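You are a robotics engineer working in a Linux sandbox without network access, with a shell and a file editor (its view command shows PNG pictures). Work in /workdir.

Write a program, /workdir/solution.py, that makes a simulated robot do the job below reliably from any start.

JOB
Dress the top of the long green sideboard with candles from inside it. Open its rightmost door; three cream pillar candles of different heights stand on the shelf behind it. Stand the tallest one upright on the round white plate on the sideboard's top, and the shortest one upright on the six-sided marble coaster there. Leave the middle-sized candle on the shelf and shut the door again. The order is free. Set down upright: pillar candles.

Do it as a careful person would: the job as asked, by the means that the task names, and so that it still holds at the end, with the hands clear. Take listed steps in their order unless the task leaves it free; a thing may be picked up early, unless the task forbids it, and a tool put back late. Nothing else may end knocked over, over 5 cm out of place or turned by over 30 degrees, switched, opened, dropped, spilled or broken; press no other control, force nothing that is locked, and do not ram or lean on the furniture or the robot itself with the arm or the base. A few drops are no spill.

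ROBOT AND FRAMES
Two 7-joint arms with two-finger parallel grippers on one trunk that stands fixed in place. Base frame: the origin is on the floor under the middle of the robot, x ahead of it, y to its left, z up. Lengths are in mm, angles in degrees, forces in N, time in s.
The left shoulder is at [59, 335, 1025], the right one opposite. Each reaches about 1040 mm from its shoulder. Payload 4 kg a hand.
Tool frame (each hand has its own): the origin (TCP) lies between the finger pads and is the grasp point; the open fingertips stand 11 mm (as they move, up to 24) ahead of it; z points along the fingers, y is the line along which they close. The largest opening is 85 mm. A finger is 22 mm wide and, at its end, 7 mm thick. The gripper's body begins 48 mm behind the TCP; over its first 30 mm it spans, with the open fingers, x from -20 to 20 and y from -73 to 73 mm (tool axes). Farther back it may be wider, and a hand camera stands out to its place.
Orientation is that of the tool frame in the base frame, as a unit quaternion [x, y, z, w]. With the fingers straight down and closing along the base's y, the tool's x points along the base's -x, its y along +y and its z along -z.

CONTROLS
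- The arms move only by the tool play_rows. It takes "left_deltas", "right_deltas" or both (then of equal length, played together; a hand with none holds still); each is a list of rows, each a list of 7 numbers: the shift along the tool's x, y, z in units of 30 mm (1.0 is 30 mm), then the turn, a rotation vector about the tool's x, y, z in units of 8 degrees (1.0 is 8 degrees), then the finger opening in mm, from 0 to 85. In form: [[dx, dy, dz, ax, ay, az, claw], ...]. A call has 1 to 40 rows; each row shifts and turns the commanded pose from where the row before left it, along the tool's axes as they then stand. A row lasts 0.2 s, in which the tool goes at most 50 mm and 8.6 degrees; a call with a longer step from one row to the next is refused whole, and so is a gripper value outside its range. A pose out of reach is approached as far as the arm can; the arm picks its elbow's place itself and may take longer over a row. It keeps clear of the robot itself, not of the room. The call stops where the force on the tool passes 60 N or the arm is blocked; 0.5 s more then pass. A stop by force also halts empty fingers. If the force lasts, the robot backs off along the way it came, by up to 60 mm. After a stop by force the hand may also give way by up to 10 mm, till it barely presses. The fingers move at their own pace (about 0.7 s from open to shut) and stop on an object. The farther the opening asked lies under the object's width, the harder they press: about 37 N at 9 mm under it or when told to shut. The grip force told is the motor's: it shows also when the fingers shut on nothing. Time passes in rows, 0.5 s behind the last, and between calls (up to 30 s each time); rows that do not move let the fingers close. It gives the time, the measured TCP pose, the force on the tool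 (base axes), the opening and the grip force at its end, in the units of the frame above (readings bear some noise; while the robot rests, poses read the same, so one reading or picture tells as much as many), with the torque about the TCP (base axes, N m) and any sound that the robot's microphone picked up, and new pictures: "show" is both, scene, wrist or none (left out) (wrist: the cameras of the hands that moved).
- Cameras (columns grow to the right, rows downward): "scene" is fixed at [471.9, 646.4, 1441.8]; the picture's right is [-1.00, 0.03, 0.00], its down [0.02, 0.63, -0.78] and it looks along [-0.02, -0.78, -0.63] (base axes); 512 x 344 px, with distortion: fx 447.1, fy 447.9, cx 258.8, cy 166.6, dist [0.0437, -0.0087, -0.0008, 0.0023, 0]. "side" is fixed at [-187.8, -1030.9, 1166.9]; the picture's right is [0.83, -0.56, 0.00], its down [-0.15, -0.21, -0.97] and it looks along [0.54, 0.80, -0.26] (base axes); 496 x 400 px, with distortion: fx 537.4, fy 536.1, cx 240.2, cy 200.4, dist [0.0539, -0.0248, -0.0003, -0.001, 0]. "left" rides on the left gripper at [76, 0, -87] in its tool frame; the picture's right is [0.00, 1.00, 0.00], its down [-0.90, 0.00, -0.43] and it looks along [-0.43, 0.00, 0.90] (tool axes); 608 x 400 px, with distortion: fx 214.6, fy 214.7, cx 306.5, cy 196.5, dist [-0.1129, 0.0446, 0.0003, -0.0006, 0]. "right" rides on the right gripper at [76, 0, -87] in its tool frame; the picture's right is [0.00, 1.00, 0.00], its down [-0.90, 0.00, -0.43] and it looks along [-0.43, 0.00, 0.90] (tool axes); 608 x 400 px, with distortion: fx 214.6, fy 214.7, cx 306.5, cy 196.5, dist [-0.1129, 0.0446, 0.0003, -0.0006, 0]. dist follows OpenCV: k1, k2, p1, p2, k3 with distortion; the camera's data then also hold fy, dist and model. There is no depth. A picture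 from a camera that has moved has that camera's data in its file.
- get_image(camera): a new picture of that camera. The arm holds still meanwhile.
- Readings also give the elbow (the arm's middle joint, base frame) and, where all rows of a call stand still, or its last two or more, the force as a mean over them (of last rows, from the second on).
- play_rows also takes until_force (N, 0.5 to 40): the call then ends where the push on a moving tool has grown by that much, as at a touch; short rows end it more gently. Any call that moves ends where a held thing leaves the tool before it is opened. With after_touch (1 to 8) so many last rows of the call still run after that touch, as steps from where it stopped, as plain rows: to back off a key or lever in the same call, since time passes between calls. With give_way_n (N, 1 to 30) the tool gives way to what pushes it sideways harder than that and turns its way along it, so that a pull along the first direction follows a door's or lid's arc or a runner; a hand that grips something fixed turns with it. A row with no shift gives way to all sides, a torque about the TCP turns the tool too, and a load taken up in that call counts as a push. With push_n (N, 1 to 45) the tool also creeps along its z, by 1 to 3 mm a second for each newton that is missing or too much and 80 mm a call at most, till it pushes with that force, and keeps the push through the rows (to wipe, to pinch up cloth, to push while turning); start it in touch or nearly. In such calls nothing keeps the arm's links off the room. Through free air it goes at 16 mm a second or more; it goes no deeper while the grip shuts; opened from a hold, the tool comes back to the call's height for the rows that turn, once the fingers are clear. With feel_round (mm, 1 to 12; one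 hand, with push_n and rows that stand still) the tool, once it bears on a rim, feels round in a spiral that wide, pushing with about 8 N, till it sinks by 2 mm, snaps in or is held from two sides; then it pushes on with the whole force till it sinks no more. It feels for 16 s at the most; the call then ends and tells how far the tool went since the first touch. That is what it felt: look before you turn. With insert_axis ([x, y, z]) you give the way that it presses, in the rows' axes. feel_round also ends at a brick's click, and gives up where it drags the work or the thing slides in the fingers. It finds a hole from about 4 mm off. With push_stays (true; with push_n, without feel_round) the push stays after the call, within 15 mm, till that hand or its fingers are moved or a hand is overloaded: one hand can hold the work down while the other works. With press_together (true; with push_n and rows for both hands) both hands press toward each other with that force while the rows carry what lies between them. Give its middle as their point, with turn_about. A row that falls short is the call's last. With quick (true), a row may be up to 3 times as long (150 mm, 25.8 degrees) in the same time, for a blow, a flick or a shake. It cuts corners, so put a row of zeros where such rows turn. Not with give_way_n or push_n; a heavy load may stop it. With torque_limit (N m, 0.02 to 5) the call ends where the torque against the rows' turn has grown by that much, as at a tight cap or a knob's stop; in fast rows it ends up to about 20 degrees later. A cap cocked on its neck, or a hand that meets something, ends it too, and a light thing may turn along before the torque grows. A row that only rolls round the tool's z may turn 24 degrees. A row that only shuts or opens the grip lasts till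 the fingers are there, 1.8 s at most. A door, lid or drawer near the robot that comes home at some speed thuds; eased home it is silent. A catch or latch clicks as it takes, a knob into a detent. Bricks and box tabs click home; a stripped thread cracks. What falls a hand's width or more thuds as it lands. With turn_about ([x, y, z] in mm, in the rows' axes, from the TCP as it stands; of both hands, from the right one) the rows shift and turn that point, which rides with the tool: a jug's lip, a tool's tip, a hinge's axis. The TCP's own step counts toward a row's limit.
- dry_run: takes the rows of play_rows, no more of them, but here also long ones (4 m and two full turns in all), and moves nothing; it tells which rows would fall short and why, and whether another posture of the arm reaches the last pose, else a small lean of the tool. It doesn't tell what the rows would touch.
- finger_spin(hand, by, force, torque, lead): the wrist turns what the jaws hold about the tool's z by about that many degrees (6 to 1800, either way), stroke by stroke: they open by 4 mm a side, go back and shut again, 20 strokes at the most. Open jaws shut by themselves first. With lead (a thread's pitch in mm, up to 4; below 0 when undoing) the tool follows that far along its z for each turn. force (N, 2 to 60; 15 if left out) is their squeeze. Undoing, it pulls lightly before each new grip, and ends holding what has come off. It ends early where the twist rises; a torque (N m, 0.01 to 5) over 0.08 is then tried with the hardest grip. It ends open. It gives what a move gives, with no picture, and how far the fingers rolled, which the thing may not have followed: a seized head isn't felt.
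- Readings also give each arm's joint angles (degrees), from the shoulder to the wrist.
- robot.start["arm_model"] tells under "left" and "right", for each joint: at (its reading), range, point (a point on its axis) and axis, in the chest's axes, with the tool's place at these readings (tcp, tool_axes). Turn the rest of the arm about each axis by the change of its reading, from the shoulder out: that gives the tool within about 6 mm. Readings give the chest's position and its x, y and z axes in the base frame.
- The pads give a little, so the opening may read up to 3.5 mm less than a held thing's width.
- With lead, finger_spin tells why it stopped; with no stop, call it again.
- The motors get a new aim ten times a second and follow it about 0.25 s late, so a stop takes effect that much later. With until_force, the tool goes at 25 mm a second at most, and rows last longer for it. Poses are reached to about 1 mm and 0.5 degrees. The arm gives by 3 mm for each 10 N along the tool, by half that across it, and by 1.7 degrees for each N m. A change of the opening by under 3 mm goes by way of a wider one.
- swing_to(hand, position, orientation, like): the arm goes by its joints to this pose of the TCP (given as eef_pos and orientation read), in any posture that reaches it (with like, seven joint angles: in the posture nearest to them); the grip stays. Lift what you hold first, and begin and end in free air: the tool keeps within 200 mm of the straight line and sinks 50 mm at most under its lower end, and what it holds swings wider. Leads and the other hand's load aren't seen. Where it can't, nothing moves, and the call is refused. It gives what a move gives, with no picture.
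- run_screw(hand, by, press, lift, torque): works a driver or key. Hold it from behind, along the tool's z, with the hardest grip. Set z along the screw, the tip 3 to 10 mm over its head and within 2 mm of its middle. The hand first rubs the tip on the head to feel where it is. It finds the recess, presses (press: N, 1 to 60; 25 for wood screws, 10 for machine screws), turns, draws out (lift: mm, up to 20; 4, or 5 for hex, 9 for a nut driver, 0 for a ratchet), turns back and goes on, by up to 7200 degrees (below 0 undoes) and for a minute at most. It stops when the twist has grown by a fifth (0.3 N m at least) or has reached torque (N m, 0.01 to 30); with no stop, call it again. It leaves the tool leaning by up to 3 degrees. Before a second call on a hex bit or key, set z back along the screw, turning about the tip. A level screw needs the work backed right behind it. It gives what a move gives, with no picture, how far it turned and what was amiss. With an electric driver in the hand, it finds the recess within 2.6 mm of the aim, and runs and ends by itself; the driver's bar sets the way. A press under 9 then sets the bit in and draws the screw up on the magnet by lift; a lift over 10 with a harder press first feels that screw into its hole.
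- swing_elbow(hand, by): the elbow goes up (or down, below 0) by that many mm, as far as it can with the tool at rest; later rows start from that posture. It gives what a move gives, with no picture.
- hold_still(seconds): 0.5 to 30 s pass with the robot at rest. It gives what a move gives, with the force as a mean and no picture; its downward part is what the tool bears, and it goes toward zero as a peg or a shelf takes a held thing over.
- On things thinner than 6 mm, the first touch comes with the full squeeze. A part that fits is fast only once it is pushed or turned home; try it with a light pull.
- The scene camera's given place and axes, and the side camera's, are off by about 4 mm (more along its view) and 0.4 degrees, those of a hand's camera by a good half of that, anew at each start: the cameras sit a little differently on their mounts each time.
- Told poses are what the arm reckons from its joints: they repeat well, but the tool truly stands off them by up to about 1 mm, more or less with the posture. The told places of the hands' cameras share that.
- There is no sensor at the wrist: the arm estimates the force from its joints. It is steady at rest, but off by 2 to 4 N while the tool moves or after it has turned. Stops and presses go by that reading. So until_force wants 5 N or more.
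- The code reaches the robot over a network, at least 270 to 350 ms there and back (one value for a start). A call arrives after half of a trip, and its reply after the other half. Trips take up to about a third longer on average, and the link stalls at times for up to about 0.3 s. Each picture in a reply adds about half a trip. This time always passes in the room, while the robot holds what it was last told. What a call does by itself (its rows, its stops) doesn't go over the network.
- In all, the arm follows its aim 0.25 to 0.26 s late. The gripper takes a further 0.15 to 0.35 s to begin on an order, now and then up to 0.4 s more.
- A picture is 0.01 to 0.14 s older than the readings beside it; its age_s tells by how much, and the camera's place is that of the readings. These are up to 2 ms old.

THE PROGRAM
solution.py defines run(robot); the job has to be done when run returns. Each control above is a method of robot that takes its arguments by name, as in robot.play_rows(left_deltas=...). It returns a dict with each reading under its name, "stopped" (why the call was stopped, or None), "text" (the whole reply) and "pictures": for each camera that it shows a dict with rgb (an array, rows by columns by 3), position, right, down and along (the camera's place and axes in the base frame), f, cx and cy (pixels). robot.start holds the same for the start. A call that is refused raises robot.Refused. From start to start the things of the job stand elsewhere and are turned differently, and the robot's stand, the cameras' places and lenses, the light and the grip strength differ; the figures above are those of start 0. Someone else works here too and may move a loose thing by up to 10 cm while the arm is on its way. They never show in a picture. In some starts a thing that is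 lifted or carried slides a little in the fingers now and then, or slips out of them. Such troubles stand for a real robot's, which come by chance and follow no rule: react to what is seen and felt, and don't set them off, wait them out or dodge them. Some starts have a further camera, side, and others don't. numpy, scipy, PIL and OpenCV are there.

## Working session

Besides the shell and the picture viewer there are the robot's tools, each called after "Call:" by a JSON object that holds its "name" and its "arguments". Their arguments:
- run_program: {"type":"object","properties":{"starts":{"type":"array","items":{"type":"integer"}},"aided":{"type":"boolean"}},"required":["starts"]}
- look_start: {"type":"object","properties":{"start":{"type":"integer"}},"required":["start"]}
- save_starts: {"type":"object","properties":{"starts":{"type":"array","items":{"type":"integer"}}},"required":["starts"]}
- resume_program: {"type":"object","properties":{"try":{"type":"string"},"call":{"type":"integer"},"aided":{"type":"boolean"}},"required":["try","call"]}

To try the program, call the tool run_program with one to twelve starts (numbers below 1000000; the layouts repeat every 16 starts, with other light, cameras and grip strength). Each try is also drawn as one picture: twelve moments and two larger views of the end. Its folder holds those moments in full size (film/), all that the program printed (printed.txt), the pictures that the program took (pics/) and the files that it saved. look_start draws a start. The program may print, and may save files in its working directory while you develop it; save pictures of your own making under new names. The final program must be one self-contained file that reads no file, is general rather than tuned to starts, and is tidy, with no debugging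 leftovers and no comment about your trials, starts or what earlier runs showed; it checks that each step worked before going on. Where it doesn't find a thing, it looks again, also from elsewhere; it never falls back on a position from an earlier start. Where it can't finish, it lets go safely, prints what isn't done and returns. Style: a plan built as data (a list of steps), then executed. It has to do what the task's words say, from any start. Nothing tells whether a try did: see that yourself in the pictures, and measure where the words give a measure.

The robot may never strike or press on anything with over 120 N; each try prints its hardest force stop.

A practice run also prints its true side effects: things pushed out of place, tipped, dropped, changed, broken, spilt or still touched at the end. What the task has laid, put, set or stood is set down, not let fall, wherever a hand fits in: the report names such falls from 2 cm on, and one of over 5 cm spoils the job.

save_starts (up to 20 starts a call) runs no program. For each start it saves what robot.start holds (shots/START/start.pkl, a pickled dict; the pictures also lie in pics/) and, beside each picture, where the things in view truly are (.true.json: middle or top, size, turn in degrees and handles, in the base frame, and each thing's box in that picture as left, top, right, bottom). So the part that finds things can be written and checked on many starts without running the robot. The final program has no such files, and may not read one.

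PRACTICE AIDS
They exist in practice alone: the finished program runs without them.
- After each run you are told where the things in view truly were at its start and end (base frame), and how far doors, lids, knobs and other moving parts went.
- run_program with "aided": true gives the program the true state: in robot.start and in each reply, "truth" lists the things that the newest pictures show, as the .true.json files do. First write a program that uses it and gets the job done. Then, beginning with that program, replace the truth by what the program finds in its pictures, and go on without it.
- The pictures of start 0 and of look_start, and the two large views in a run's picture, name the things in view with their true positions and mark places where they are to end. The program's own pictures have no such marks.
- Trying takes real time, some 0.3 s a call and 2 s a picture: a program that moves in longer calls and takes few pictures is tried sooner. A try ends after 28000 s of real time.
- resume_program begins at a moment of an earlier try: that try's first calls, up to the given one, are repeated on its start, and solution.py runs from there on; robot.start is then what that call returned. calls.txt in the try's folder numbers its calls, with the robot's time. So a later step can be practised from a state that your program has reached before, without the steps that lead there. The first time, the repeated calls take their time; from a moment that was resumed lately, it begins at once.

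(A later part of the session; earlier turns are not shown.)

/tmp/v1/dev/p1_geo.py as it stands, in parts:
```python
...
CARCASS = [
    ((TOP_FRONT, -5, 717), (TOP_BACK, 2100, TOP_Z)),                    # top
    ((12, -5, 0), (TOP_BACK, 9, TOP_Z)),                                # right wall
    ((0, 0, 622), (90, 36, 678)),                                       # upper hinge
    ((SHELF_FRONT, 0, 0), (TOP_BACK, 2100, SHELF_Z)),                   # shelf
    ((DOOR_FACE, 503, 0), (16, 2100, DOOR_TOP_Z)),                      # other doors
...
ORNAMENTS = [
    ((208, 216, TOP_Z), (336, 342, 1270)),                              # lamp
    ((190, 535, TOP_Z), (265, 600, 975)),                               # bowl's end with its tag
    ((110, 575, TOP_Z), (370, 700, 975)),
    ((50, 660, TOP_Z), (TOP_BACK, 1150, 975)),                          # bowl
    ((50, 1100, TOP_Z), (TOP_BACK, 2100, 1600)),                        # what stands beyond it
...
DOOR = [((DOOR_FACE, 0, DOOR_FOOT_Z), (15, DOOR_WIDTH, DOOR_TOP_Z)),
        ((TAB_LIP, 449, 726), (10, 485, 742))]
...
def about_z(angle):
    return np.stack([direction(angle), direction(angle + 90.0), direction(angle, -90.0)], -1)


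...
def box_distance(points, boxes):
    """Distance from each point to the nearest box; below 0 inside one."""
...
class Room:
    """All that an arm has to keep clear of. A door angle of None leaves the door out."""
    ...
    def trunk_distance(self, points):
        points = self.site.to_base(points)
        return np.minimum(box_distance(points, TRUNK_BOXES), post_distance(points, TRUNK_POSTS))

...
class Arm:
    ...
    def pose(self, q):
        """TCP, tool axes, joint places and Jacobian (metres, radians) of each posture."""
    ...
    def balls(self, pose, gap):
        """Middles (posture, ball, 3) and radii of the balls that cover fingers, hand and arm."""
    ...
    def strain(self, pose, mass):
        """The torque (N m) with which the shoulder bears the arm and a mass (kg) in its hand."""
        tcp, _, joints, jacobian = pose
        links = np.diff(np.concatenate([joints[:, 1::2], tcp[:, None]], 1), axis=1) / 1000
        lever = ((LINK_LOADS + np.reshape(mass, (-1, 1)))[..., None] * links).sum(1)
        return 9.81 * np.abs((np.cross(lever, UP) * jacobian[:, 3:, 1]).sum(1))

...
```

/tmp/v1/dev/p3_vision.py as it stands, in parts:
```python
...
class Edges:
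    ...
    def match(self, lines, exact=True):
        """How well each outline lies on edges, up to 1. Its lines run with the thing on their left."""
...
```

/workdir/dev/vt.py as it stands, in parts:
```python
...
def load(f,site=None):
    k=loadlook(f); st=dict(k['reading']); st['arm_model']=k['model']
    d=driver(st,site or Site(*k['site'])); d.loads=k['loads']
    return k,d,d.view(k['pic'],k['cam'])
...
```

```bash
cd /workdir/dev && python3 ev.py 019; echo; cut -c1-230 ../runs/019_start89/log.txt | grep -n "ROUTE\|FAIL\|REFUS" ; echo; tail -32 ../runs/019_start89/log.txt | cut -c1-220
```

```text
019_48 R(r m22 h-10 p14 r0 u60 g85) | REFUSED | REFUSED | REFUSED | REFUSED | REFUSED | REFUSED | REFUSED | R(l m22 h5 p30 r0 u42 g85) | 90:slide short 5 1 5 t5 z483 | 94:slide short 4 1 -1 t9 z791 | 97:slide short 3 1 -4 t9 z792 | END cpu 31
019_51 R(r m22 h-35 p22 r0 u75 g85) | R(l m22 h10 p30 r0 u42 g85) | 86:slide short 5 1 -5 t2 z796 | 89:slide short 5 2 -9 t0 z800 | END cpu 28
019_89 ROUTE none of 0 | R(r m15 h0 p6 r180 u20 g85) | 50:MOVED tall [213 193 545]->[134 132 545] tilt0 | R(r m22 h-30 p22 r0 u75 g85) | ROUTE none of 0 | ROUTE none of 0 | R(r m2 h5 p30 r0 u30 g79) | 101:MOVED medium [187 282 525]->[194 279 525] tilt0 | 107:carry_out<run_errand<fetch the right forearm leant on something, up to 11 N | 109:slide short 7 0 -8 t6 z804 | 112:slide short 7 0 -8 t6 z804 | ROUTE none of 0 | FAILURE neither arm has a clear way to the door's tab | END cpu 35
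019_95 R(r m15 h-15 p26 r0 u75 g85) | R(l m22 h5 p30 r0 u42 g85) | END cpu 28

7:ROUTE left margin=19 cost=4 mass=0 gap=62 pitch=66 roll=0 seed=25 worth=15 angle=73 end [71 45 -25 99 45 61 -150] cpu 4
26:ROUTE none of 0
31:ROUTE right margin=15 cost=19 mass=0 gap=85 heading=0 pitch=6 roll=180 under=20 ahead=0 rise=120 lift=26 tier=0 seed=9 reach=125 aside=70 veer=0 back=40 bearing=0 spot=0 last=-15 lead_in=0 height=26 worth=-5 end [40 101 16 75 74 7
58:ROUTE right margin=22 cost=3 mass=0 gap=85 heading=-30 pitch=22 roll=0 under=75 ahead=0 rise=65 lift=14 tier=1 seed=0 reach=125 aside=0 veer=0 back=40 bearing=0 shift=0 swerve=0 facing=-3 spot=0 last=-30 lead_in=0 height=39 worth=
88:ROUTE none of 0
89:ROUTE none of 0
94:ROUTE right margin=2 cost=13 mass=0 gap=79 heading=5 pitch=30 roll=0 under=30 ahead=6 rise=44 lift=14 tier=2 seed=2 reach=60 aside=0 veer=0 back=40 bearing=0 shift=0 swerve=0 facing=0 spot=0 last=0 lead_in=0 height=37 worth=-11 en
132:ROUTE left margin=20 cost=6 mass=0 gap=62 pitch=66 roll=0 seed=39 worth=13 angle=0 end [17 76 -52 36 51 57 -0] cpu 34
134:ROUTE none of 0
135:FAILURE neither arm has a clear way to the door's tab

103 look 33 right see_seat<check_grip<secure short-tcp[7 1 -8] tilt0 z488
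104 t=250.5 carry_out<run_errand<fetch r [171.1 384.3 538.0] e=0.9 F [1 -2 -3] gap 68.8 q [34 115 80 34 -22 32 -92]  
105 t=253.3 carry_out<run_errand<fetch r [102.5 384.1 538.9] e=1.7 F [0 -2 -3] gap 68.8 q [46 115 77 47 -26 30 -91]  
106 look 34 right see_seat<check_grip<secure short-tcp[7 1 -9] tilt0 z493
107 t=257.6 carry_out<run_errand<fetch r [-68.1 384.4 537.7] e=2.4 F [0 -2 -4] gap 68.8 q [69 120 77 55 -27 42 -103]  the right forearm leant on something, up to 11 N
108 t=261.4 run_errand<fetch r [-67.4 384.6 853.6] e=2.3 F [0 -1 -3] gap 68.8 q [76 85 77 85 -19 32 -75]  
109 look 35 right see_seat<check_grip<hover short-tcp[7 0 -8] tilt6 z804
110 t=266.3 hover<run_errand<fetch r [96.4 327.2 852.8] e=1.5 F [0 -1 -3] gap 68.8 q [57 83 73 84 -19 21 -68]  
111 look 36 left search<see_stand<hover short-tcp[7 0 -8] tilt6 z804
112 look 37 right see_seat<check_grip<hover short-tcp[7 0 -8] tilt6 z804
113 t=270.3 hover<run_errand<fetch r [94.8 327.6 853.5] e=2.4 F [-1 -1 -2] gap 68.8 q [58 83 74 85 -19 21 -69]  
114 t=274.8 set_down<run_errand<fetch r [94.9 327.9 815.9] e=31.6 F [3 -1 -1] gap 68.8 q [57 87 72 84 -21 20 -71] stopped in row 18 (right hand): the force on the tool changed by as much as was asked; the commanded pose 
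115 t=276.5 set_gap<release<set_down r [94.8 328.1 815.8]  F [0 -2 -1] gap 85.1 q [58 87 73 83 -21 21 -72]  
116 t=279.9 withdraw<run_errand<fetch r [-15.9 327.9 830.3] e=0.9 F [2 -1 0] gap 85.1 q [72 86 75 91 -21 27 -75]  
117 look 38 right search<is_placed<fetch MOVED short pillar candle [103 328 845]->[102 328 805] tilt0
118 look 39 right search<see_stand<is_placed
119 t=286.3 swing<make_way<start_route dq=2 r [234.6 16.2 1096.3]  F [2 -1 -1] gap 85.1 q [39 74 96 88 -17 32 -77]  
120 t=288.9 swing<make_way<start_route dq=1 r [316.2 -244.3 961.9]  F [2 0 -0] gap 85.1 q [4 63 73 85 -29 26 -63]  
121 t=290.6 set_gap<start_route<lead_door l [-235.3 577.9 949.3]  F [-1 -0 -4] gap 62.3 q [-14 60 -18 66 121 -67 -32]  
122 t=295.0 swing<start_route<lead_door dq=15 l [-74.0 255.8 882.1]  F [-2 -1 -1] gap 62.3 q [29 52 -21 83 67 -3 -74]  
123 t=298.2 swing<start_route<lead_door dq=5 l [-119.6 154.5 897.4]  F [-1 -1 -4] gap 62.3 q [42 46 -17 88 58 4 -110]  
124 t=302.0 swing<start_route<lead_door dq=2 l [-464.5 80.5 807.4]  F [1 0 -1] gap 62.3 q [77 43 -16 100 39 57 -145]  
ROUTE left margin=20 cost=6 mass=0 gap=62 pitch=66 roll=0 seed=39 worth=13 angle=0 end [17 76 -52 36 51 57 -0] cpu 34
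125 look 40 left search<see_door<lead_door
ROUTE none of 0
FAILURE neither arm has a clear way to the door's tab
126 t=304.8 set_gap<rest l [-464.4 80.3 807.3]  F [1 0 -1] gap 85.1 q [77 43 -16 100 39 57 -145]  
127 t=307.7 swing<rest dq=0 l [-427.8 326.2 840.1]  F [4 1 0] gap 85.1 q [52 47 -13 93 41 74 -109]  
128 t=315.0 swing<rest dq=0 l [-328.5 338.6 941.5]  F [3 1 -2] gap 85.1 q [42 46 -12 63 25 89 16]  
129 t=322.4 swing<rest dq=2 l [-264.3 370.7 1092.0]  F [4 -3 -7] gap 85.1 q [32 44 -12 32 9 104 141]  
130 t=328.3 swing<rest dq=0 r [-34.8 17.5 1032.1]  F [2 -1 -0] gap 85.1 q [31 22 66 94 -21 77 -143]  
END cpu 35
```

View /workdir/runs/019_start89/film.png

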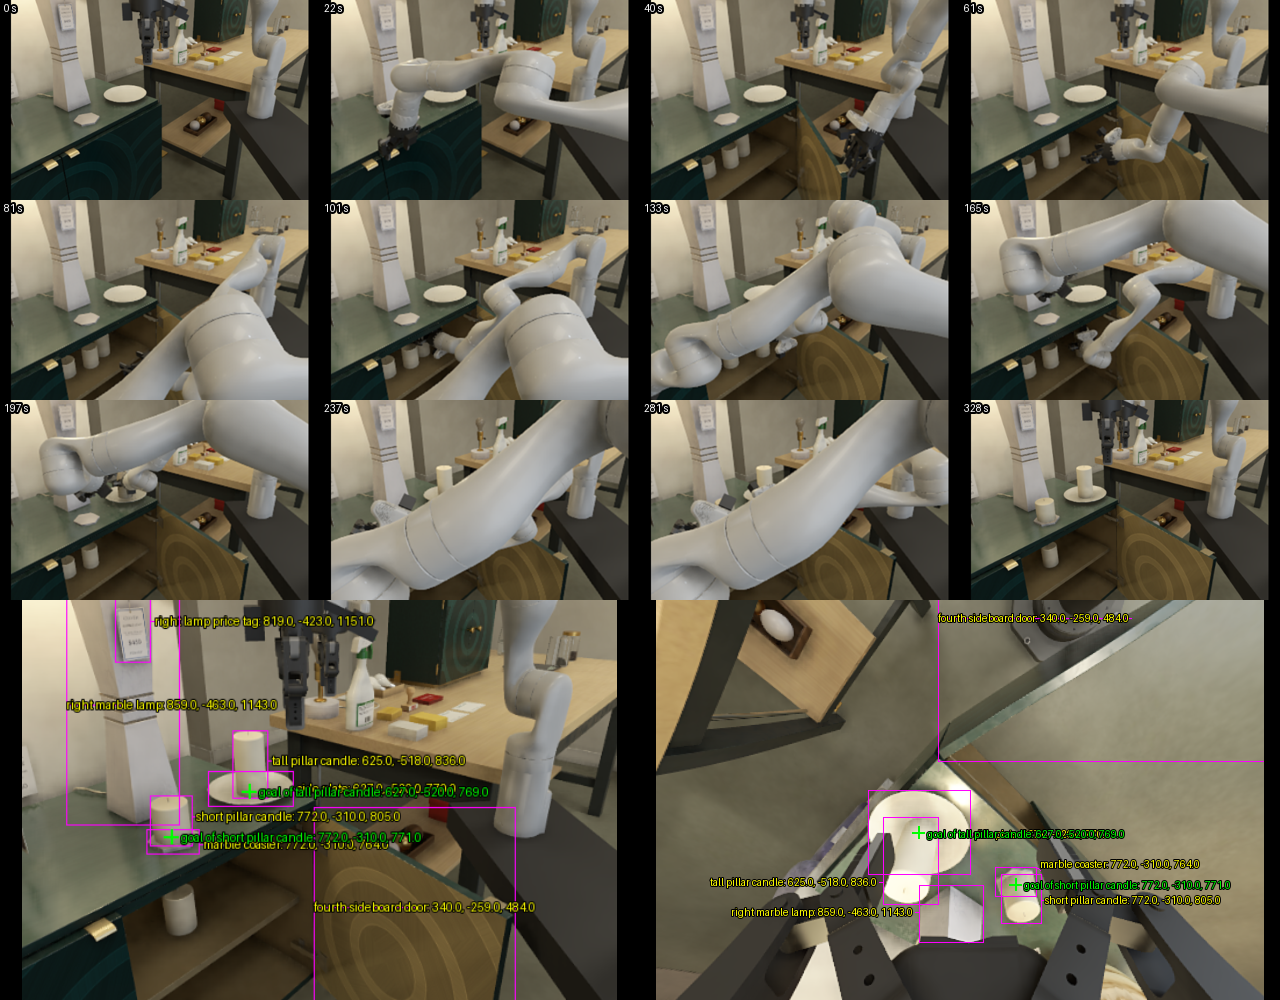

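```bash
cd /workdir/dev && sed -n 7,26p ../runs/019_start89/log.txt | cut -c1-170; sed -n 86,110p ../runs/019_start89/log.txt | cut -c1-330; grep -l "leant" ../runs/*/log.txt; grep -h "leant" ../runs/*/log.txt | cut -c1-250; for f in ../runs/*start{9,25,41,57,73,89}/log.txt; do [ -f $f ] && echo $f && grep "ROUTE" $f | cut -c1-120; done
```

```text
ROUTE left margin=19 cost=4 mass=0 gap=62 pitch=66 roll=0 seed=25 worth=15 angle=73 end [71 45 -25 99 45 61 -150] cpu 4
7 look 3 left search<see_door<lead_door
8 t=21.7 take_tab<lead_door<open_door l [-39.8 466.7 761.3] e=0.6 F [-3 3 7] gap 62.3 q [22 82 -49 26 48 57 4]  
9 t=24.8 take_tab<lead_door<open_door l [-29.0 466.4 738.9] e=0.9 F [0 1 -1] gap 62.3 q [24 86 -50 18 47 58 8]  
10 t=26.4 set_gap<take_tab<lead_door l [-29.3 468.8 739.9] e=2.0 F [-0 3 -1] gap 33.6 q [24 86 -50 19 47 58 8]  
11 t=29.7 follow_arc<lead_door<open_door l [-117.3 454.4 739.7] e=2.0 F [2 3 1] gap 33.6 q [16 70 -38 62 56 38 -30]  
12 t=32.4 follow_arc<lead_door<open_door l [-202.8 422.9 739.7] e=1.1 F [-1 3 1] gap 33.6 q [21 58 -24 85 63 26 -62]  
13 t=35.0 follow_arc<lead_door<open_door l [-279.6 376.4 739.5] e=0.6 F [0 2 2] gap 33.6 q [36 50 -8 102 72 18 -96]  
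14 t=37.7 follow_arc<lead_door<open_door l [-346.0 316.0 739.6] e=0.6 F [1 0 4] gap 33.6 q [53 46 2 112 74 18 -122]  
15 t=40.4 follow_arc<lead_door<open_door l [-399.8 244.0 739.3] e=0.4 F [4 -0 3] gap 33.6 q [64 46 -2 115 65 27 -136]  
16 t=43.1 follow_arc<lead_door<open_door l [-438.6 163.7 739.3] e=0.8 F [6 -0 2] gap 33.6 q [73 48 -6 110 51 38 -143]  
17 t=45.3 follow_arc<lead_door<open_door l [-454.8 110.0 739.1] e=1.4 F [2 0 4] gap 33.6 q [78 50 -8 104 43 46 -147]  
18 t=47.2 set_gap<lead_door<open_door l [-455.0 109.8 738.9] e=1.1 F [1 1 -0] gap 62.3 q [78 50 -8 104 43 46 -147]  
19 t=49.9 lead_door<open_door l [-465.9 80.7 805.5] e=2.4 F [2 2 0] gap 62.3 q [80 43 -12 100 37 56 -143]  
20 look 4 left search<see_door<lead_door
21 t=52.5 set_gap<take_post<search l [-466.0 80.8 805.2] e=2.8 F [2 1 -0] gap 85.1 q [80 43 -12 100 37 56 -143]  
22 t=56.6 swing<take_post<search dq=1 l [-117.6 314.1 720.2]  F [-1 1 -0] gap 85.1 q [55 73 -8 72 95 52 -144]  
23 t=61.1 swing<take_post<search dq=2 l [-43.9 240.5 624.6]  F [-2 0 -2] gap 85.1 q [43 89 -19 71 162 49 -152]  
24 look 5 left search<find_candles
ROUTE none of 0
82 look 24 right search<is_placed<fetch MOVED tall pillar candle [146 76 876]->[146 77 836] tilt0
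83 look 25 right search<see_stand<is_placed
ROUTE none of 0
ROUTE none of 0
84 t=210.6 swing<take_post<watch dq=2 l [-235.5 577.9 949.3]  F [-1 -1 -4] gap 85.1 q [-14 60 -18 66 121 -67 -32]  
85 t=212.6 set_gap<start_route<run_errand r [50.7 130.9 846.4] e=0.6 F [1 -1 -1] gap 79.6 q [38 61 25 96 57 57 -144]  
86 t=217.4 swing<start_route<run_errand dq=0 r [-110.9 473.2 906.2]  F [0 -1 0] gap 79.6 q [68 65 63 74 -13 36 -102]  
87 t=220.7 swing<start_route<run_errand dq=1 r [-68.0 381.8 534.0]  F [1 -2 0] gap 79.6 q [68 115 72 59 -28 36 -97]  
ROUTE right margin=2 cost=13 mass=0 gap=79 heading=5 pitch=30 roll=0 under=30 ahead=6 rise=44 lift=14 tier=2 seed=2 reach=60 aside=0 veer=0 back=40 bearing=0 shift=0 swerve=0 facing=0 spot=0 last=0 lead_in=0 height=37 worth=-11 end [69 81 72 91 -24 27 -68] cpu 25
88 look 26 right close_in<run_errand<fetch
89 t=224.1 close_in<run_errand<fetch r [-18.5 379.7 531.1] e=0.6 F [-1 -2 -1] gap 79.6 q [62 116 72 58 -28 33 -95]  
90 look 27 right close_in<run_errand<fetch
91 t=227.5 close_in<run_errand<fetch r [38.0 380.7 527.9] e=1.1 F [0 -1 1] gap 79.6 q [55 116 74 53 -27 31 -94]  
92 look 28 right close_in<run_errand<fetch
93 t=230.8 close_in<run_errand<fetch r [93.3 380.1 524.5] e=1.5 F [1 -3 -2] gap 79.6 q [47 117 77 46 -25 30 -94]  
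94 look 29 right close_in<run_errand<fetch
95 t=234.1 close_in<run_errand<fetch r [147.6 380.0 520.3] e=1.1 F [1 -2 -0] gap 79.6 q [38 117 80 37 -23 32 -94]  
96 look 30 right close_in<run_errand<fetch short-tcp[65 8 -8] tilt0 z475
97 t=236.8 close_in<run_errand<fetch r [157.2 380.4 520.3] e=0.9 F [-0 -2 -0] gap 79.6 q [36 117 81 34 -23 32 -95]  
98 look 31 right close_in<run_errand<fetch short-tcp[55 7 -8] tilt0 z475
99 t=241.2 close_in<run_errand<fetch r [206.3 384.9 520.0] e=0.9 F [-0 -1 -1] gap 79.6 q [23 117 86 15 -19 40 -98]  
100 t=242.8 set_gap<lift<run_errand r [206.6 385.1 520.5] e=1.2 F [1 -1 1] gap 68.8 q [23 117 86 15 -19 40 -98]  
101 look 32 right see_seat<lift<run_errand short-tcp[6 1 -8] tilt0 z475 MOVED medium pillar candle [187 282 525]->[194 279 525] tilt0
102 t=246.3 lift<run_errand<fetch r [206.4 384.9 533.3] e=0.6 F [0 -2 -3] gap 68.8 q [26 116 84 22 -20 37 -95]  
103 look 33 right see_seat<check_grip<secure short-tcp[7 1 -8] tilt0 z488
../runs/014_start57/log.txt
../runs/019_start89/log.txt
56 t=146.3 withdraw<turn_back<run_errand r [90.6 171.7 599.1] e=2.8 F [-1 -3 -8] gap 85.1 q [28 97 16 95 -57 -68 -19]  the right forearm leant on something, up to 7 N
107 t=257.6 carry_out<run_errand<fetch r [-68.1 384.4 537.7] e=2.4 F [0 -2 -4] gap 68.8 q [69 120 77 55 -27 42 -103]  the right forearm leant on something, up to 11 N
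../runs/005_start9/log.txt
ROUTE left margin=16 cost=5 pitch=66 roll=0 seed=26 worth=11 angle=73 end [83 42 -6 100 32 54 -139] cpu 1
../runs/008_start9/log.txt
ROUTE left margin=16 cost=5 gap=62 pitch=66 roll=0 seed=5 worth=11 angle=73 end [60 51 -44 99 57 71 -159] cpu 2
ROUTE none of 0
ROUTE right margin=21 cost=21 gap=85 heading=5 pitch=10 roll=180 under=20 ahead=0 rise=120 tier=0 seed=8 reach=60 aside=
ROUTE right margin=22 cost=2 gap=85 heading=-35 pitch=14 roll=0 under=60 ahead=0 rise=80 tier=1 seed=0 reach=125 aside=0
ROUTE none of 0
ROUTE none of 0
ROUTE right margin=8 cost=9 gap=79 heading=5 pitch=30 roll=0 under=30 ahead=6 rise=45 tier=2 seed=1 reach=125 aside=0 ve
ROUTE left margin=17 cost=6 gap=62 pitch=66 roll=180 seed=34 worth=11 angle=0 end [17 77 -59 35 -122 -59 -2] cpu 18
../runs/012_start9/log.txt
ROUTE right margin=16 cost=6 mass=0 gap=62 pitch=74 roll=0 seed=12 worth=11 angle=66 end [21 42 -61 134 83 48 -124] cpu 
ROUTE none of 0
ROUTE right margin=13 cost=18 mass=0 gap=85 heading=-10 pitch=10 roll=180 under=20 ahead=0 rise=118 lift=26 tier=0 seed=
ROUTE right margin=22 cost=3 mass=0 gap=85 heading=-25 pitch=14 roll=0 under=60 ahead=0 rise=78 lift=14 tier=1 seed=12 r
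ROUTE none of 0
ROUTE none of 0
ROUTE right margin=5 cost=7 mass=0 gap=79 heading=5 pitch=30 roll=0 under=42 ahead=6 rise=30 lift=14 tier=2 seed=2 reach
ROUTE none of 0
ROUTE none of 0
ROUTE right margin=4 cost=6 mass=0 gap=79 heading=10 pitch=22 roll=0 under=30 ahead=0 rise=46 lift=14 tier=1 seed=5 reac
ROUTE right margin=17 cost=4 mass=0 gap=62 pitch=74 roll=0 seed=9 worth=12 angle=0 end [16 77 -48 26 63 83 -81] cpu 40
../runs/014_start57/log.txt
ROUTE left margin=18 cost=4 mass=0 gap=62 pitch=66 roll=0 seed=2 worth=14 angle=73 end [86 42 -2 99 29 53 -136] cpu 5
ROUTE none of 0
ROUTE right margin=19 cost=21 mass=0 gap=85 heading=5 pitch=6 roll=180 under=20 ahead=0 rise=120 lift=26 tier=0 seed=13 
ROUTE right margin=4 cost=10 mass=0 gap=85 heading=10 pitch=14 roll=0 under=42 ahead=6 rise=94 lift=14 tier=1 seed=2 rea
ROUTE right margin=21 cost=1 mass=0 gap=85 heading=-5 pitch=18 roll=0 under=60 ahead=0 rise=76 lift=14 tier=1 seed=3 rea
ROUTE right margin=22 cost=2 mass=0 gap=85 heading=-10 pitch=18 roll=0 under=42 ahead=0 rise=54 lift=14 tier=1 seed=6 re
ROUTE right margin=22 cost=6 mass=0 gap=85 heading=15 pitch=26 roll=0 under=30 ahead=0 rise=43 lift=14 tier=1 seed=3 rea
ROUTE right margin=22 cost=2 mass=0 gap=85 heading=-10 pitch=18 roll=0 under=42 ahead=0 rise=54 lift=14 tier=1 seed=5 re
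ROUTE left margin=19 cost=7 mass=0 gap=62 pitch=66 roll=0 seed=9 worth=12 angle=0 end [18 77 -55 35 54 59 -1] cpu 57
../runs/017_start73/log.txt
ROUTE right margin=16 cost=5 mass=0 gap=62 pitch=74 roll=0 seed=26 worth=11 angle=66 end [15 56 -78 135 86 68 -127] cpu 
ROUTE none of 0
ROUTE right margin=15 cost=22 mass=1 gap=85 heading=0 pitch=6 roll=180 under=20 ahead=0 rise=123 lift=26 tier=0 seed=3 r
ROUTE none of 0
ROUTE right margin=13 cost=17 mass=0 gap=85 heading=-10 pitch=10 roll=180 under=20 ahead=0 rise=120 lift=26 tier=0 seed=
ROUTE none of 0
ROUTE right margin=11 cost=17 mass=0 gap=85 heading=-15 pitch=10 roll=180 under=20 ahead=0 rise=122 lift=26 tier=0 seed=
ROUTE right margin=20 cost=2 mass=0 gap=85 heading=-30 pitch=18 roll=0 under=75 ahead=0 rise=67 lift=14 tier=1 seed=9 re
ROUTE none of 0
ROUTE none of 0
ROUTE right margin=3 cost=6 mass=0 gap=79 heading=10 pitch=26 roll=0 under=42 ahead=6 rise=35 lift=14 tier=1 seed=3 reac
ROUTE right margin=15 cost=3 mass=0 gap=62 pitch=74 roll=0 seed=37 worth=12 angle=0 end [18 74 -31 26 46 80 -78] cpu 53
../runs/018_start89/log.txt
ROUTE left margin=19 cost=4 mass=0 gap=62 pitch=66 roll=0 seed=25 worth=15 angle=73 end [71 45 -25 99 45 61 -150] cpu 3
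ROUTE none of 0
ROUTE right margin=14 cost=19 mass=0 gap=85 heading=0 pitch=6 roll=180 under=20 ahead=0 rise=120 lift=26 tier=0 seed=9 r
ROUTE right margin=22 cost=1 mass=0 gap=85 heading=-30 pitch=14 roll=0 under=60 ahead=0 rise=77 lift=14 tier=1 seed=2 re
ROUTE none of 0
ROUTE none of 0
ROUTE right margin=4 cost=7 mass=0 gap=79 heading=5 pitch=30 roll=0 under=30 ahead=0 rise=42 lift=14 tier=2 seed=8 reach
ROUTE left margin=20 cost=6 mass=0 gap=62 pitch=66 roll=0 seed=11 worth=13 angle=0 end [17 77 -58 36 57 59 -2] cpu 31
../runs/019_start89/log.txt
ROUTE left margin=19 cost=4 mass=0 gap=62 pitch=66 roll=0 seed=25 worth=15 angle=73 end [71 45 -25 99 45 61 -150] cpu 4
ROUTE none of 0
ROUTE right margin=15 cost=19 mass=0 gap=85 heading=0 pitch=6 roll=180 under=20 ahead=0 rise=120 lift=26 tier=0 seed=9 r
ROUTE right margin=22 cost=3 mass=0 gap=85 heading=-30 pitch=22 roll=0 under=75 ahead=0 rise=65 lift=14 tier=1 seed=0 re
ROUTE none of 0
ROUTE none of 0
ROUTE right margin=2 cost=13 mass=0 gap=79 heading=5 pitch=30 roll=0 under=30 ahead=6 rise=44 lift=14 tier=2 seed=2 reac
ROUTE left margin=20 cost=6 mass=0 gap=62 pitch=66 roll=0 seed=39 worth=13 angle=0 end [17 76 -52 36 51 57 -0] cpu 34
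ROUTE none of 0
```

```bash
cd /workdir/dev && cat t10.py; ls ../runs/019_start89 ../runs/019_start89/film; cat viz.py | head -50
```

```text
exec(open('/workdir/dev/vt.py').read())
exec(open('/workdir/dev/p5_job.py').read())
import os
f=sys.argv[1]; k,d,v=load(f); print(k['site'],k['door'],k['candles'])
c=Candle(*map(float,sys.argv[2].split(',')),475.,140.); others=tuple(Candle(*x).post() for n,x in k['candles'].items() if n!='tallest')
room=Room(d.site,k['door'],others); rng=np.random.default_rng(0)
for h in sys.argv[3:] or HANDS:
    arm=d.arms[h]; print(h,'span',arm.span,'back',arm.wrist_back)
    G=grid(np.arange(-50,11,2.5),np.arange(0,40,2),(0,180),np.arange(12,90,6),(11,17)); g=dict(pitch=G[:,1],roll=G[:,2],rise=c.height-G[:,3],ahead=G[:,4]); place=vectors(*c.foot,G[:,0])
    tcp,axes=grip_pose(g,place); reach=arm.span-length(tcp-arm.wrist_back*axes[...,2]-arm.shoulder)
    p=np.radians(G[:,1]); palm=np.maximum(48-(35-G[:,4])*np.cos(p)-G[:,3]*np.sin(p),48*np.cos(p)-20*np.sin(p)-35+G[:,4])
    local,radii=hand_balls(78.); gaps=room.distance(tcp[:,None]+local@axes.transpose(0,2,1))-radii; m=gaps.min(1)
    w=np.minimum(np.minimum(reach,m),palm+3); idx=np.argsort(-w)[:400]; out=[]
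    q=rng.uniform((-90,15,-100,40,-170,-90,-170),(90,90,100,120,170,90,170),(len(idx)*12,7)); I=np.repeat(idx,12)
    q=arm.approach(arm.approach(q,tcp[I],axes[I],25,2e-3),tcp[I],axes[I],8); q=(q+180)%360-180; pose=arm.pose(q); ok=length(pose[0]-tcp[I])<2
    mid,rad=arm.balls(pose,78.); cl=(room.distance(mid)-rad); ins=np.minimum(q-arm.low,arm.high-q).min(1); st=arm.strain(pose,0.49); ag=np.sqrt(np.abs(np.linalg.eigvalsh(pose[3]@pose[3].transpose(0,2,1))[:,0]))
    W=np.where(ok,np.minimum.reduce([cl.min(1),ins,w[I]]),-99); seen=set()
    for j in np.argsort(-W):
        i=I[j]
        if (G[i,2],G[i,4]) in seen: continue
        seen.add((G[i,2],G[i,4])); print('  h,p,roll,under,ahead',G[i],'reach %.0f hand %.1f ball %d palm %.0f | all %.1f ball %d joint %.0f strain %.1f agility %.3f'%(reach[i],m[i],gaps[i].argmin(),palm[i],cl[j].min(),cl[j].argmin(),ins[j],st[j],ag[j]),q[j].astype(int),ok[j])
../runs/019_start89:
calls.txt
film
film.png
log.txt
look01.pkl
look02.pkl
look03.pkl
look04.pkl
look05.pkl
look06.pkl
look07.pkl
look08.pkl
look09.pkl
look10.pkl
look11.pkl
look12.pkl
look13.pkl
look14.pkl
look15.pkl
look16.pkl
look17.pkl
look18.pkl
look19.pkl
look20.pkl
look21.pkl
look22.pkl
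look23.pkl
look24.pkl
look25.pkl
look26.pkl
look27.pkl
look28.pkl
look29.pkl
look30.pkl
look31.pkl
look32.pkl
look33.pkl
look34.pkl
look35.pkl
look36.pkl
look37.pkl
look38.pkl
look39.pkl
look40.pkl
pics
printed.txt
solution.py

../runs/019_start89/film:
00_0s.png
01_22s.png
02_40s.png
03_61s.png
04_81s.png
05_101s.png
06_133s.png
07_165s.png
08_197s.png
09_237s.png
10_281s.png
11_328s.png
import numpy as np, pickle, cv2, json, glob
from base import rz
def K(p): return np.array([[p['f'],0,p['cx']],[0,p.get('fy',p['f']),p['cy']],[0,0,1.]])
def Rc(p): return np.array([p['right'],p['down'],p['along']],float)
def proj(p,X):
    c=(np.atleast_2d(X)-np.array(p['position']))@Rc(p).T
    return cv2.projectPoints(c.astype(float),np.zeros(3),np.zeros(3),K(p),np.array(p['dist'],float))[0][:,0]
def ray(p,uv):
    n=cv2.undistortPointsIter(np.array(uv,float).reshape(-1,1,2),K(p),np.array(p['dist'],float),None,None,(3,50,1e-9))[:,0]
    return np.c_[n,np.ones(len(n))]@Rc(p)
def onz(p,uv,z):
    d=ray(p,uv); o=np.array(p['position']); return o+d*((z-o[2])/d[:,2])[:,None]
def load(path):
    p=json.load(open(path[:-4]+'.json')); p['rgb']=cv2.imread(path)[...,::-1].copy(); return p
def frame(s):
    for f in glob.glob(f'/workdir/shots/{s%16}/pics/*.true.json'):
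        for t in json.load(open(f))['things']:
            if t['name'].startswith('fourth'):
                P=np.array(t['pivot']);H=np.array(t['handles'][0])
                return P,round((np.degrees(np.arctan2(*(H - P)[1::-1])) - 92.45) / 5) * 5
def box(lo,hi):
    c=[np.array([[lo,hi][i>>k&1][k] for k in range(3)],float) for i in range(8)]
    return [np.linspace(c[i],c[i^(1<<k)],12) for i in range(8) for k in range(3) if not i>>k&1]
def draw(p,lines,scale=2,gamma=.6,col=(0,255,0),im=None):
    if im is None:
        im=cv2.resize((255*(p['rgb']/255.)**gamma).astype(np.uint8),None,fx=scale,fy=scale,interpolation=cv2.INTER_CUBIC)
    for l in lines:
        c=(l-np.array(p['position']))@Rc(p).T
        l=l[(c[:,2]>10)&(np.hypot(c[:,0],c[:,1])<2*c[:,2])]
        if len(l)>1: cv2.polylines(im,[((proj(p,l)+.5)*scale*16-8).astype(np.int32)],False,col,1,cv2.LINE_AA,4)
    return im
def save(im,f='/workdir/pics/z.png'): cv2.imwrite(f,im[...,::-1])
```

```bash
cd /workdir/dev && export OMP_NUM_THREADS=1 OPENBLAS_NUM_THREADS=1 && cat vt.py && cat > t11.py <<'PY'
exec(open('/workdir/dev/vt.py').read())
exec(open('/workdir/dev/p5_job.py').read())
import re,glob
np.set_printoptions(precision=1,suppress=True,linewidth=200)
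run,lo,hi=sys.argv[1],int(sys.argv[2]),int(sys.argv[3])
f=sorted(glob.glob(f'/workdir/runs/{run}/look*.pkl'))[int(sys.argv[4])]; k,d,v=load(f); print(k['site'],k['door'],d.arms['right'].low,d.arms['right'].high)
for l in open(f'/workdir/runs/{run}/log.txt'):
    m=re.match(r'(\d+) t=\S+ (\S+).*? ([lr]) \[(.*?)\].* q \[(.*?)\]',l)
    if m and lo<=int(m[1])<=hi:
        arm=d.arms['left' if m[3]=='l' else 'right']; q=np.array(m[5].split(),float)[None]; pose=arm.pose(q); mid,rad=arm.balls(pose,70.)
        dd=box_distance(mid@about_z(k['door']),DOOR)[0]-rad; cc=box_distance(mid,CARCASS+ORNAMENTS)[0]-rad; tt=Room(d.site).trunk_distance(mid)[0]-rad
        print(m[1],m[2][:18],m[3],q[0].astype(int),'door %.0f (%d) carcass %.0f (%d) trunk %.0f (%d) strain %.1f'%(dd.min(),dd.argmin()-len(rad),cc.min(),cc.argmin()-len(rad),tt.min(),tt.argmin()-len(rad),arm.strain(pose,0.26)[0]),'elbow',pose[2][0,3],'wrist',pose[2][0,5])
PY
python3 t11.py 019_start89 85 110 30; python3 t11.py 014_start57 44 60 12
```

```text
import sys,time,glob,pickle
sys.path.insert(0,'/workdir/dev')
exec(open('/workdir/dev/p1_geo.py').read()+open('/workdir/dev/p2_plan.py').read()+open('/workdir/dev/p3_vision.py').read()+open('/workdir/dev/p4_drive.py').read())
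SCORE=[0]; SCORES=[]; _best_of=best_of
def best_of(*a,**k):
    r=_best_of(*a,**k); SCORE[0]=r[1]
    if k.get('tries')==10: SCORES.append(r[1])
    return r
from lk import loadlook,tile
np.set_printoptions(precision=1,suppress=True,linewidth=200)
class FakeRobot:
    def __init__(s,start): s.start=start
def driver(start,site=None):
    d=Driver(FakeRobot(start))
    if site: d.set_site(site)
    return d
def load(f,site=None):
    k=loadlook(f); st=dict(k['reading']); st['arm_model']=k['model']
    d=driver(st,site or Site(*k['site'])); d.loads=k['loads']
    return k,d,d.view(k['pic'],k['cam'])
def canvas(view,rgb,sc=1,mask=True):
    im=(255*(rgb/255.)**.75)
    if mask: im[view.clear==0]=im[view.clear==0]*.6+(60,0,60)
    return cv2.resize(im.astype(np.uint8),None,fx=sc,fy=sc,interpolation=cv2.INTER_CUBIC)
def draw(im,view,lines,col=(255,0,0),sc=1):
    for l in lines:
        p=(view.project(np.reshape(l,(-1,3)))+.5+.5j)*sc-.5-.5j
        cv2.polylines(im,[np.clip(vectors(p.real,p.imag)*16,-1e6,1e6).astype(np.int32)],False,col,1,cv2.LINE_AA,4)
(np.float64(467.3573845621077), np.float64(-469.4389039651679), np.float64(-45.07599999999999)) 72.94 [-175. -126. -175.    2. -175. -117. -175.] [175. 126. 175. 145. 175. 117. 175.]
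85 set_gap<start_rout r [  38   61   25   96   57   57 -144] door 117 (-35) carcass 67 (-43) trunk 60 (-9) strain 21.3 elbow [-336.   175.9 1226.5] wrist [-197.5  269.6  960.4]
86 swing<start_route< r [  68   65   63   74  -13   36 -102] door 328 (-9) carcass 166 (-31) trunk 59 (-9) strain 24.3 elbow [-528.8  166.5 1197.6] wrist [-338.3  398.7 1104.6]
87 swing<start_route< r [ 68 115  72  59 -28  36 -97] door 27 (-4) carcass 87 (-39) trunk 37 (-5) strain 22.2 elbow [-526.   162.3  841.6] wrist [-334.8  362.2  692.1]
89 close_in<run_erran r [ 62 116  72  58 -28  33 -95] door 25 (-4) carcass 74 (-21) trunk 42 (-9) strain 22.3 elbow [-487.4  171.8  835. ] wrist [-279.6  351.7  682.4]
91 close_in<run_erran r [ 55 116  74  53 -27  31 -94] door 27 (-5) carcass 48 (-21) trunk 42 (-9) strain 23.7 elbow [-442.4  181.4  834.9] wrist [-230.6  358.2  684.2]
93 close_in<run_erran r [ 47 117  77  46 -25  30 -94] door 29 (-5) carcass 33 (-35) trunk 41 (-9) strain 25.2 elbow [-389.7  182.2  828.4] wrist [-177.1  358.7  678.2]
95 close_in<run_erran r [ 38 117  80  37 -23  32 -94] door 35 (-5) carcass 34 (-43) trunk 41 (-9) strain 26.9 elbow [-331.1  178.1  828.3] wrist [-122.5  360.1  679.3]
97 close_in<run_erran r [ 36 117  81  34 -23  32 -95] door 36 (-5) carcass 32 (-35) trunk 41 (-9) strain 27.5 elbow [-318.2  175.9  828.3] wrist [-114.1  363.3  679.7]
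99 close_in<run_erran r [ 23 117  86  15 -19  40 -98] door 36 (-5) carcass 22 (-11) trunk 41 (-9) strain 29.8 elbow [-237.1  150.9  828.2] wrist [-63.3 366.6 679.5]
100 set_gap<lift<run_e r [ 23 117  86  15 -19  40 -98] door 36 (-5) carcass 22 (-11) trunk 41 (-9) strain 29.8 elbow [-237.1  150.9  828.2] wrist [-63.3 366.6 679.5]
102 lift<run_errand<fe r [ 26 116  84  22 -20  37 -95] door 44 (-5) carcass 12 (-11) trunk 42 (-9) strain 29.4 elbow [-254.3  161.5  834.8] wrist [-61.9 363.8 690.1]
104 carry_out<run_erra r [ 34 115  80  34 -22  32 -92] door 52 (-5) carcass 20 (-18) trunk 44 (-9) strain 28.0 elbow [-304.3  179.8  841.4] wrist [-93.7 363.8 697.8]
105 carry_out<run_erra r [ 46 115  77  47 -26  30 -91] door 44 (-5) carcass 20 (-18) trunk 44 (-9) strain 25.6 elbow [-383.3  188.8  841.5] wrist [-164.   362.8  698.2]
107 carry_out<run_erra r [  69  120   77   55  -27   42 -103] door -6 (-4) carcass 93 (-39) trunk 2 (-5) strain 21.6 elbow [-524.5  144.   809.1] wrist [-347.4  359.1  663.3]
108 run_errand<fetch r [ 76  85  77  85 -19  32 -75] door 250 (-3) carcass 105 (-35) trunk 60 (-9) strain 21.3 elbow [-594.3  174.8 1055.4] wrist [-351.8  360.7  981.3]
110 hover<run_errand<f r [ 57  83  73  84 -19  21 -68] door 259 (-7) carcass 70 (-43) trunk 59 (-9) strain 22.5 elbow [-464.4  221.2 1070.1] wrist [-183.2  326.9  977.3]
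(np.float64(470.56390837789763), np.float64(-472.4701267012964), np.float64(-44.86)) 72.704 [-175. -126. -175.    2. -175. -117. -175.] [175. 126. 175. 145. 175. 117. 175.]
44 _g<close_in<run_er r [ 28 100  14  87 -60 -67 -14] door 6 (-10) carcass 20 (-20) trunk 58 (-9) strain 22.2 elbow [-263.9  205.4  950.4] wrist [-208.2  149.7  645.9]
46 _g<close_in<run_er r [ 22 101  18  84 -55 -64 -16] door 5 (-10) carcass 22 (-20) trunk 57 (-9) strain 22.9 elbow [-223.9  188.6  942.8] wrist [-150.5  130.3  642.6]
48 _g<close_in<run_er r [ 22 101  19  83 -54 -63 -15] door 10 (-10) carcass 21 (-20) trunk 57 (-9) strain 23.2 elbow [-223.9  188.6  942.7] wrist [-143.6  133.6  643.6]
50 _g<close_in<run_er r [ 17 101  22  76 -52 -58 -12] door 33 (-10) carcass 15 (-20) trunk 57 (-9) strain 24.7 elbow [-191.6  172.4  942.4] wrist [-86.5 139.3 647.8]
51 set_gap<lift<run_e r [ 17 101  22  76 -53 -58 -12] door 33 (-10) carcass 14 (-20) trunk 57 (-9) strain 24.7 elbow [-191.6  172.4  942.4] wrist [-86.5 139.3 647.8]
52 _g<lift<run_errand r [ 18 100  22  78 -52 -58 -12] door 31 (-10) carcass 9 (-21) trunk 58 (-9) strain 24.5 elbow [-197.3  177.1  949.6] wrist [-93.5 140.2 655. ]
54 _g<run_errand<fetc r [ 22  99  19  85 -54 -62 -15] door 12 (-10) carcass 10 (-20) trunk 58 (-9) strain 23.2 elbow [-222.8  191.   957.1] wrist [-142.4  135.4  658.2]
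55 set_gap<_g<run_err r [ 22  99  19  85 -54 -62 -15] door 12 (-10) carcass 10 (-20) trunk 58 (-9) strain 23.2 elbow [-222.8  191.   957.1] wrist [-142.4  135.4  658.2]
56 withdraw<turn_back r [ 28  97  16  95 -57 -68 -19] door -17 (-10) carcass -9 (-21) trunk 59 (-9) strain 21.5 elbow [-262.9  208.6  972. ] wrist [-205.2  123.8  674.6]
57 turn_back<run_erra r [ 28  97  16  95 -57 -68 -19] door -17 (-10) carcass -9 (-21) trunk 59 (-9) strain 21.5 elbow [-262.9  208.6  972. ] wrist [-205.2  123.8  674.6]
58 swing<take_post<se r [ 38  96   1  76 -85 -70 -10] door 82 (-1) carcass 97 (-20) trunk 59 (-9) strain 23.8 elbow [-333.9  225.9  980.9] wrist [-329.6  269.6  669.5]
60 swing<take_post<wa l [ 10  75 -21  51  61 -19 -45] door 416 (-9) carcass 20 (-39) trunk 58 (-9) strain 32.8 elbow [-527.3  515.9 1136. ] wrist [-269.1  581.7  969.1]
```

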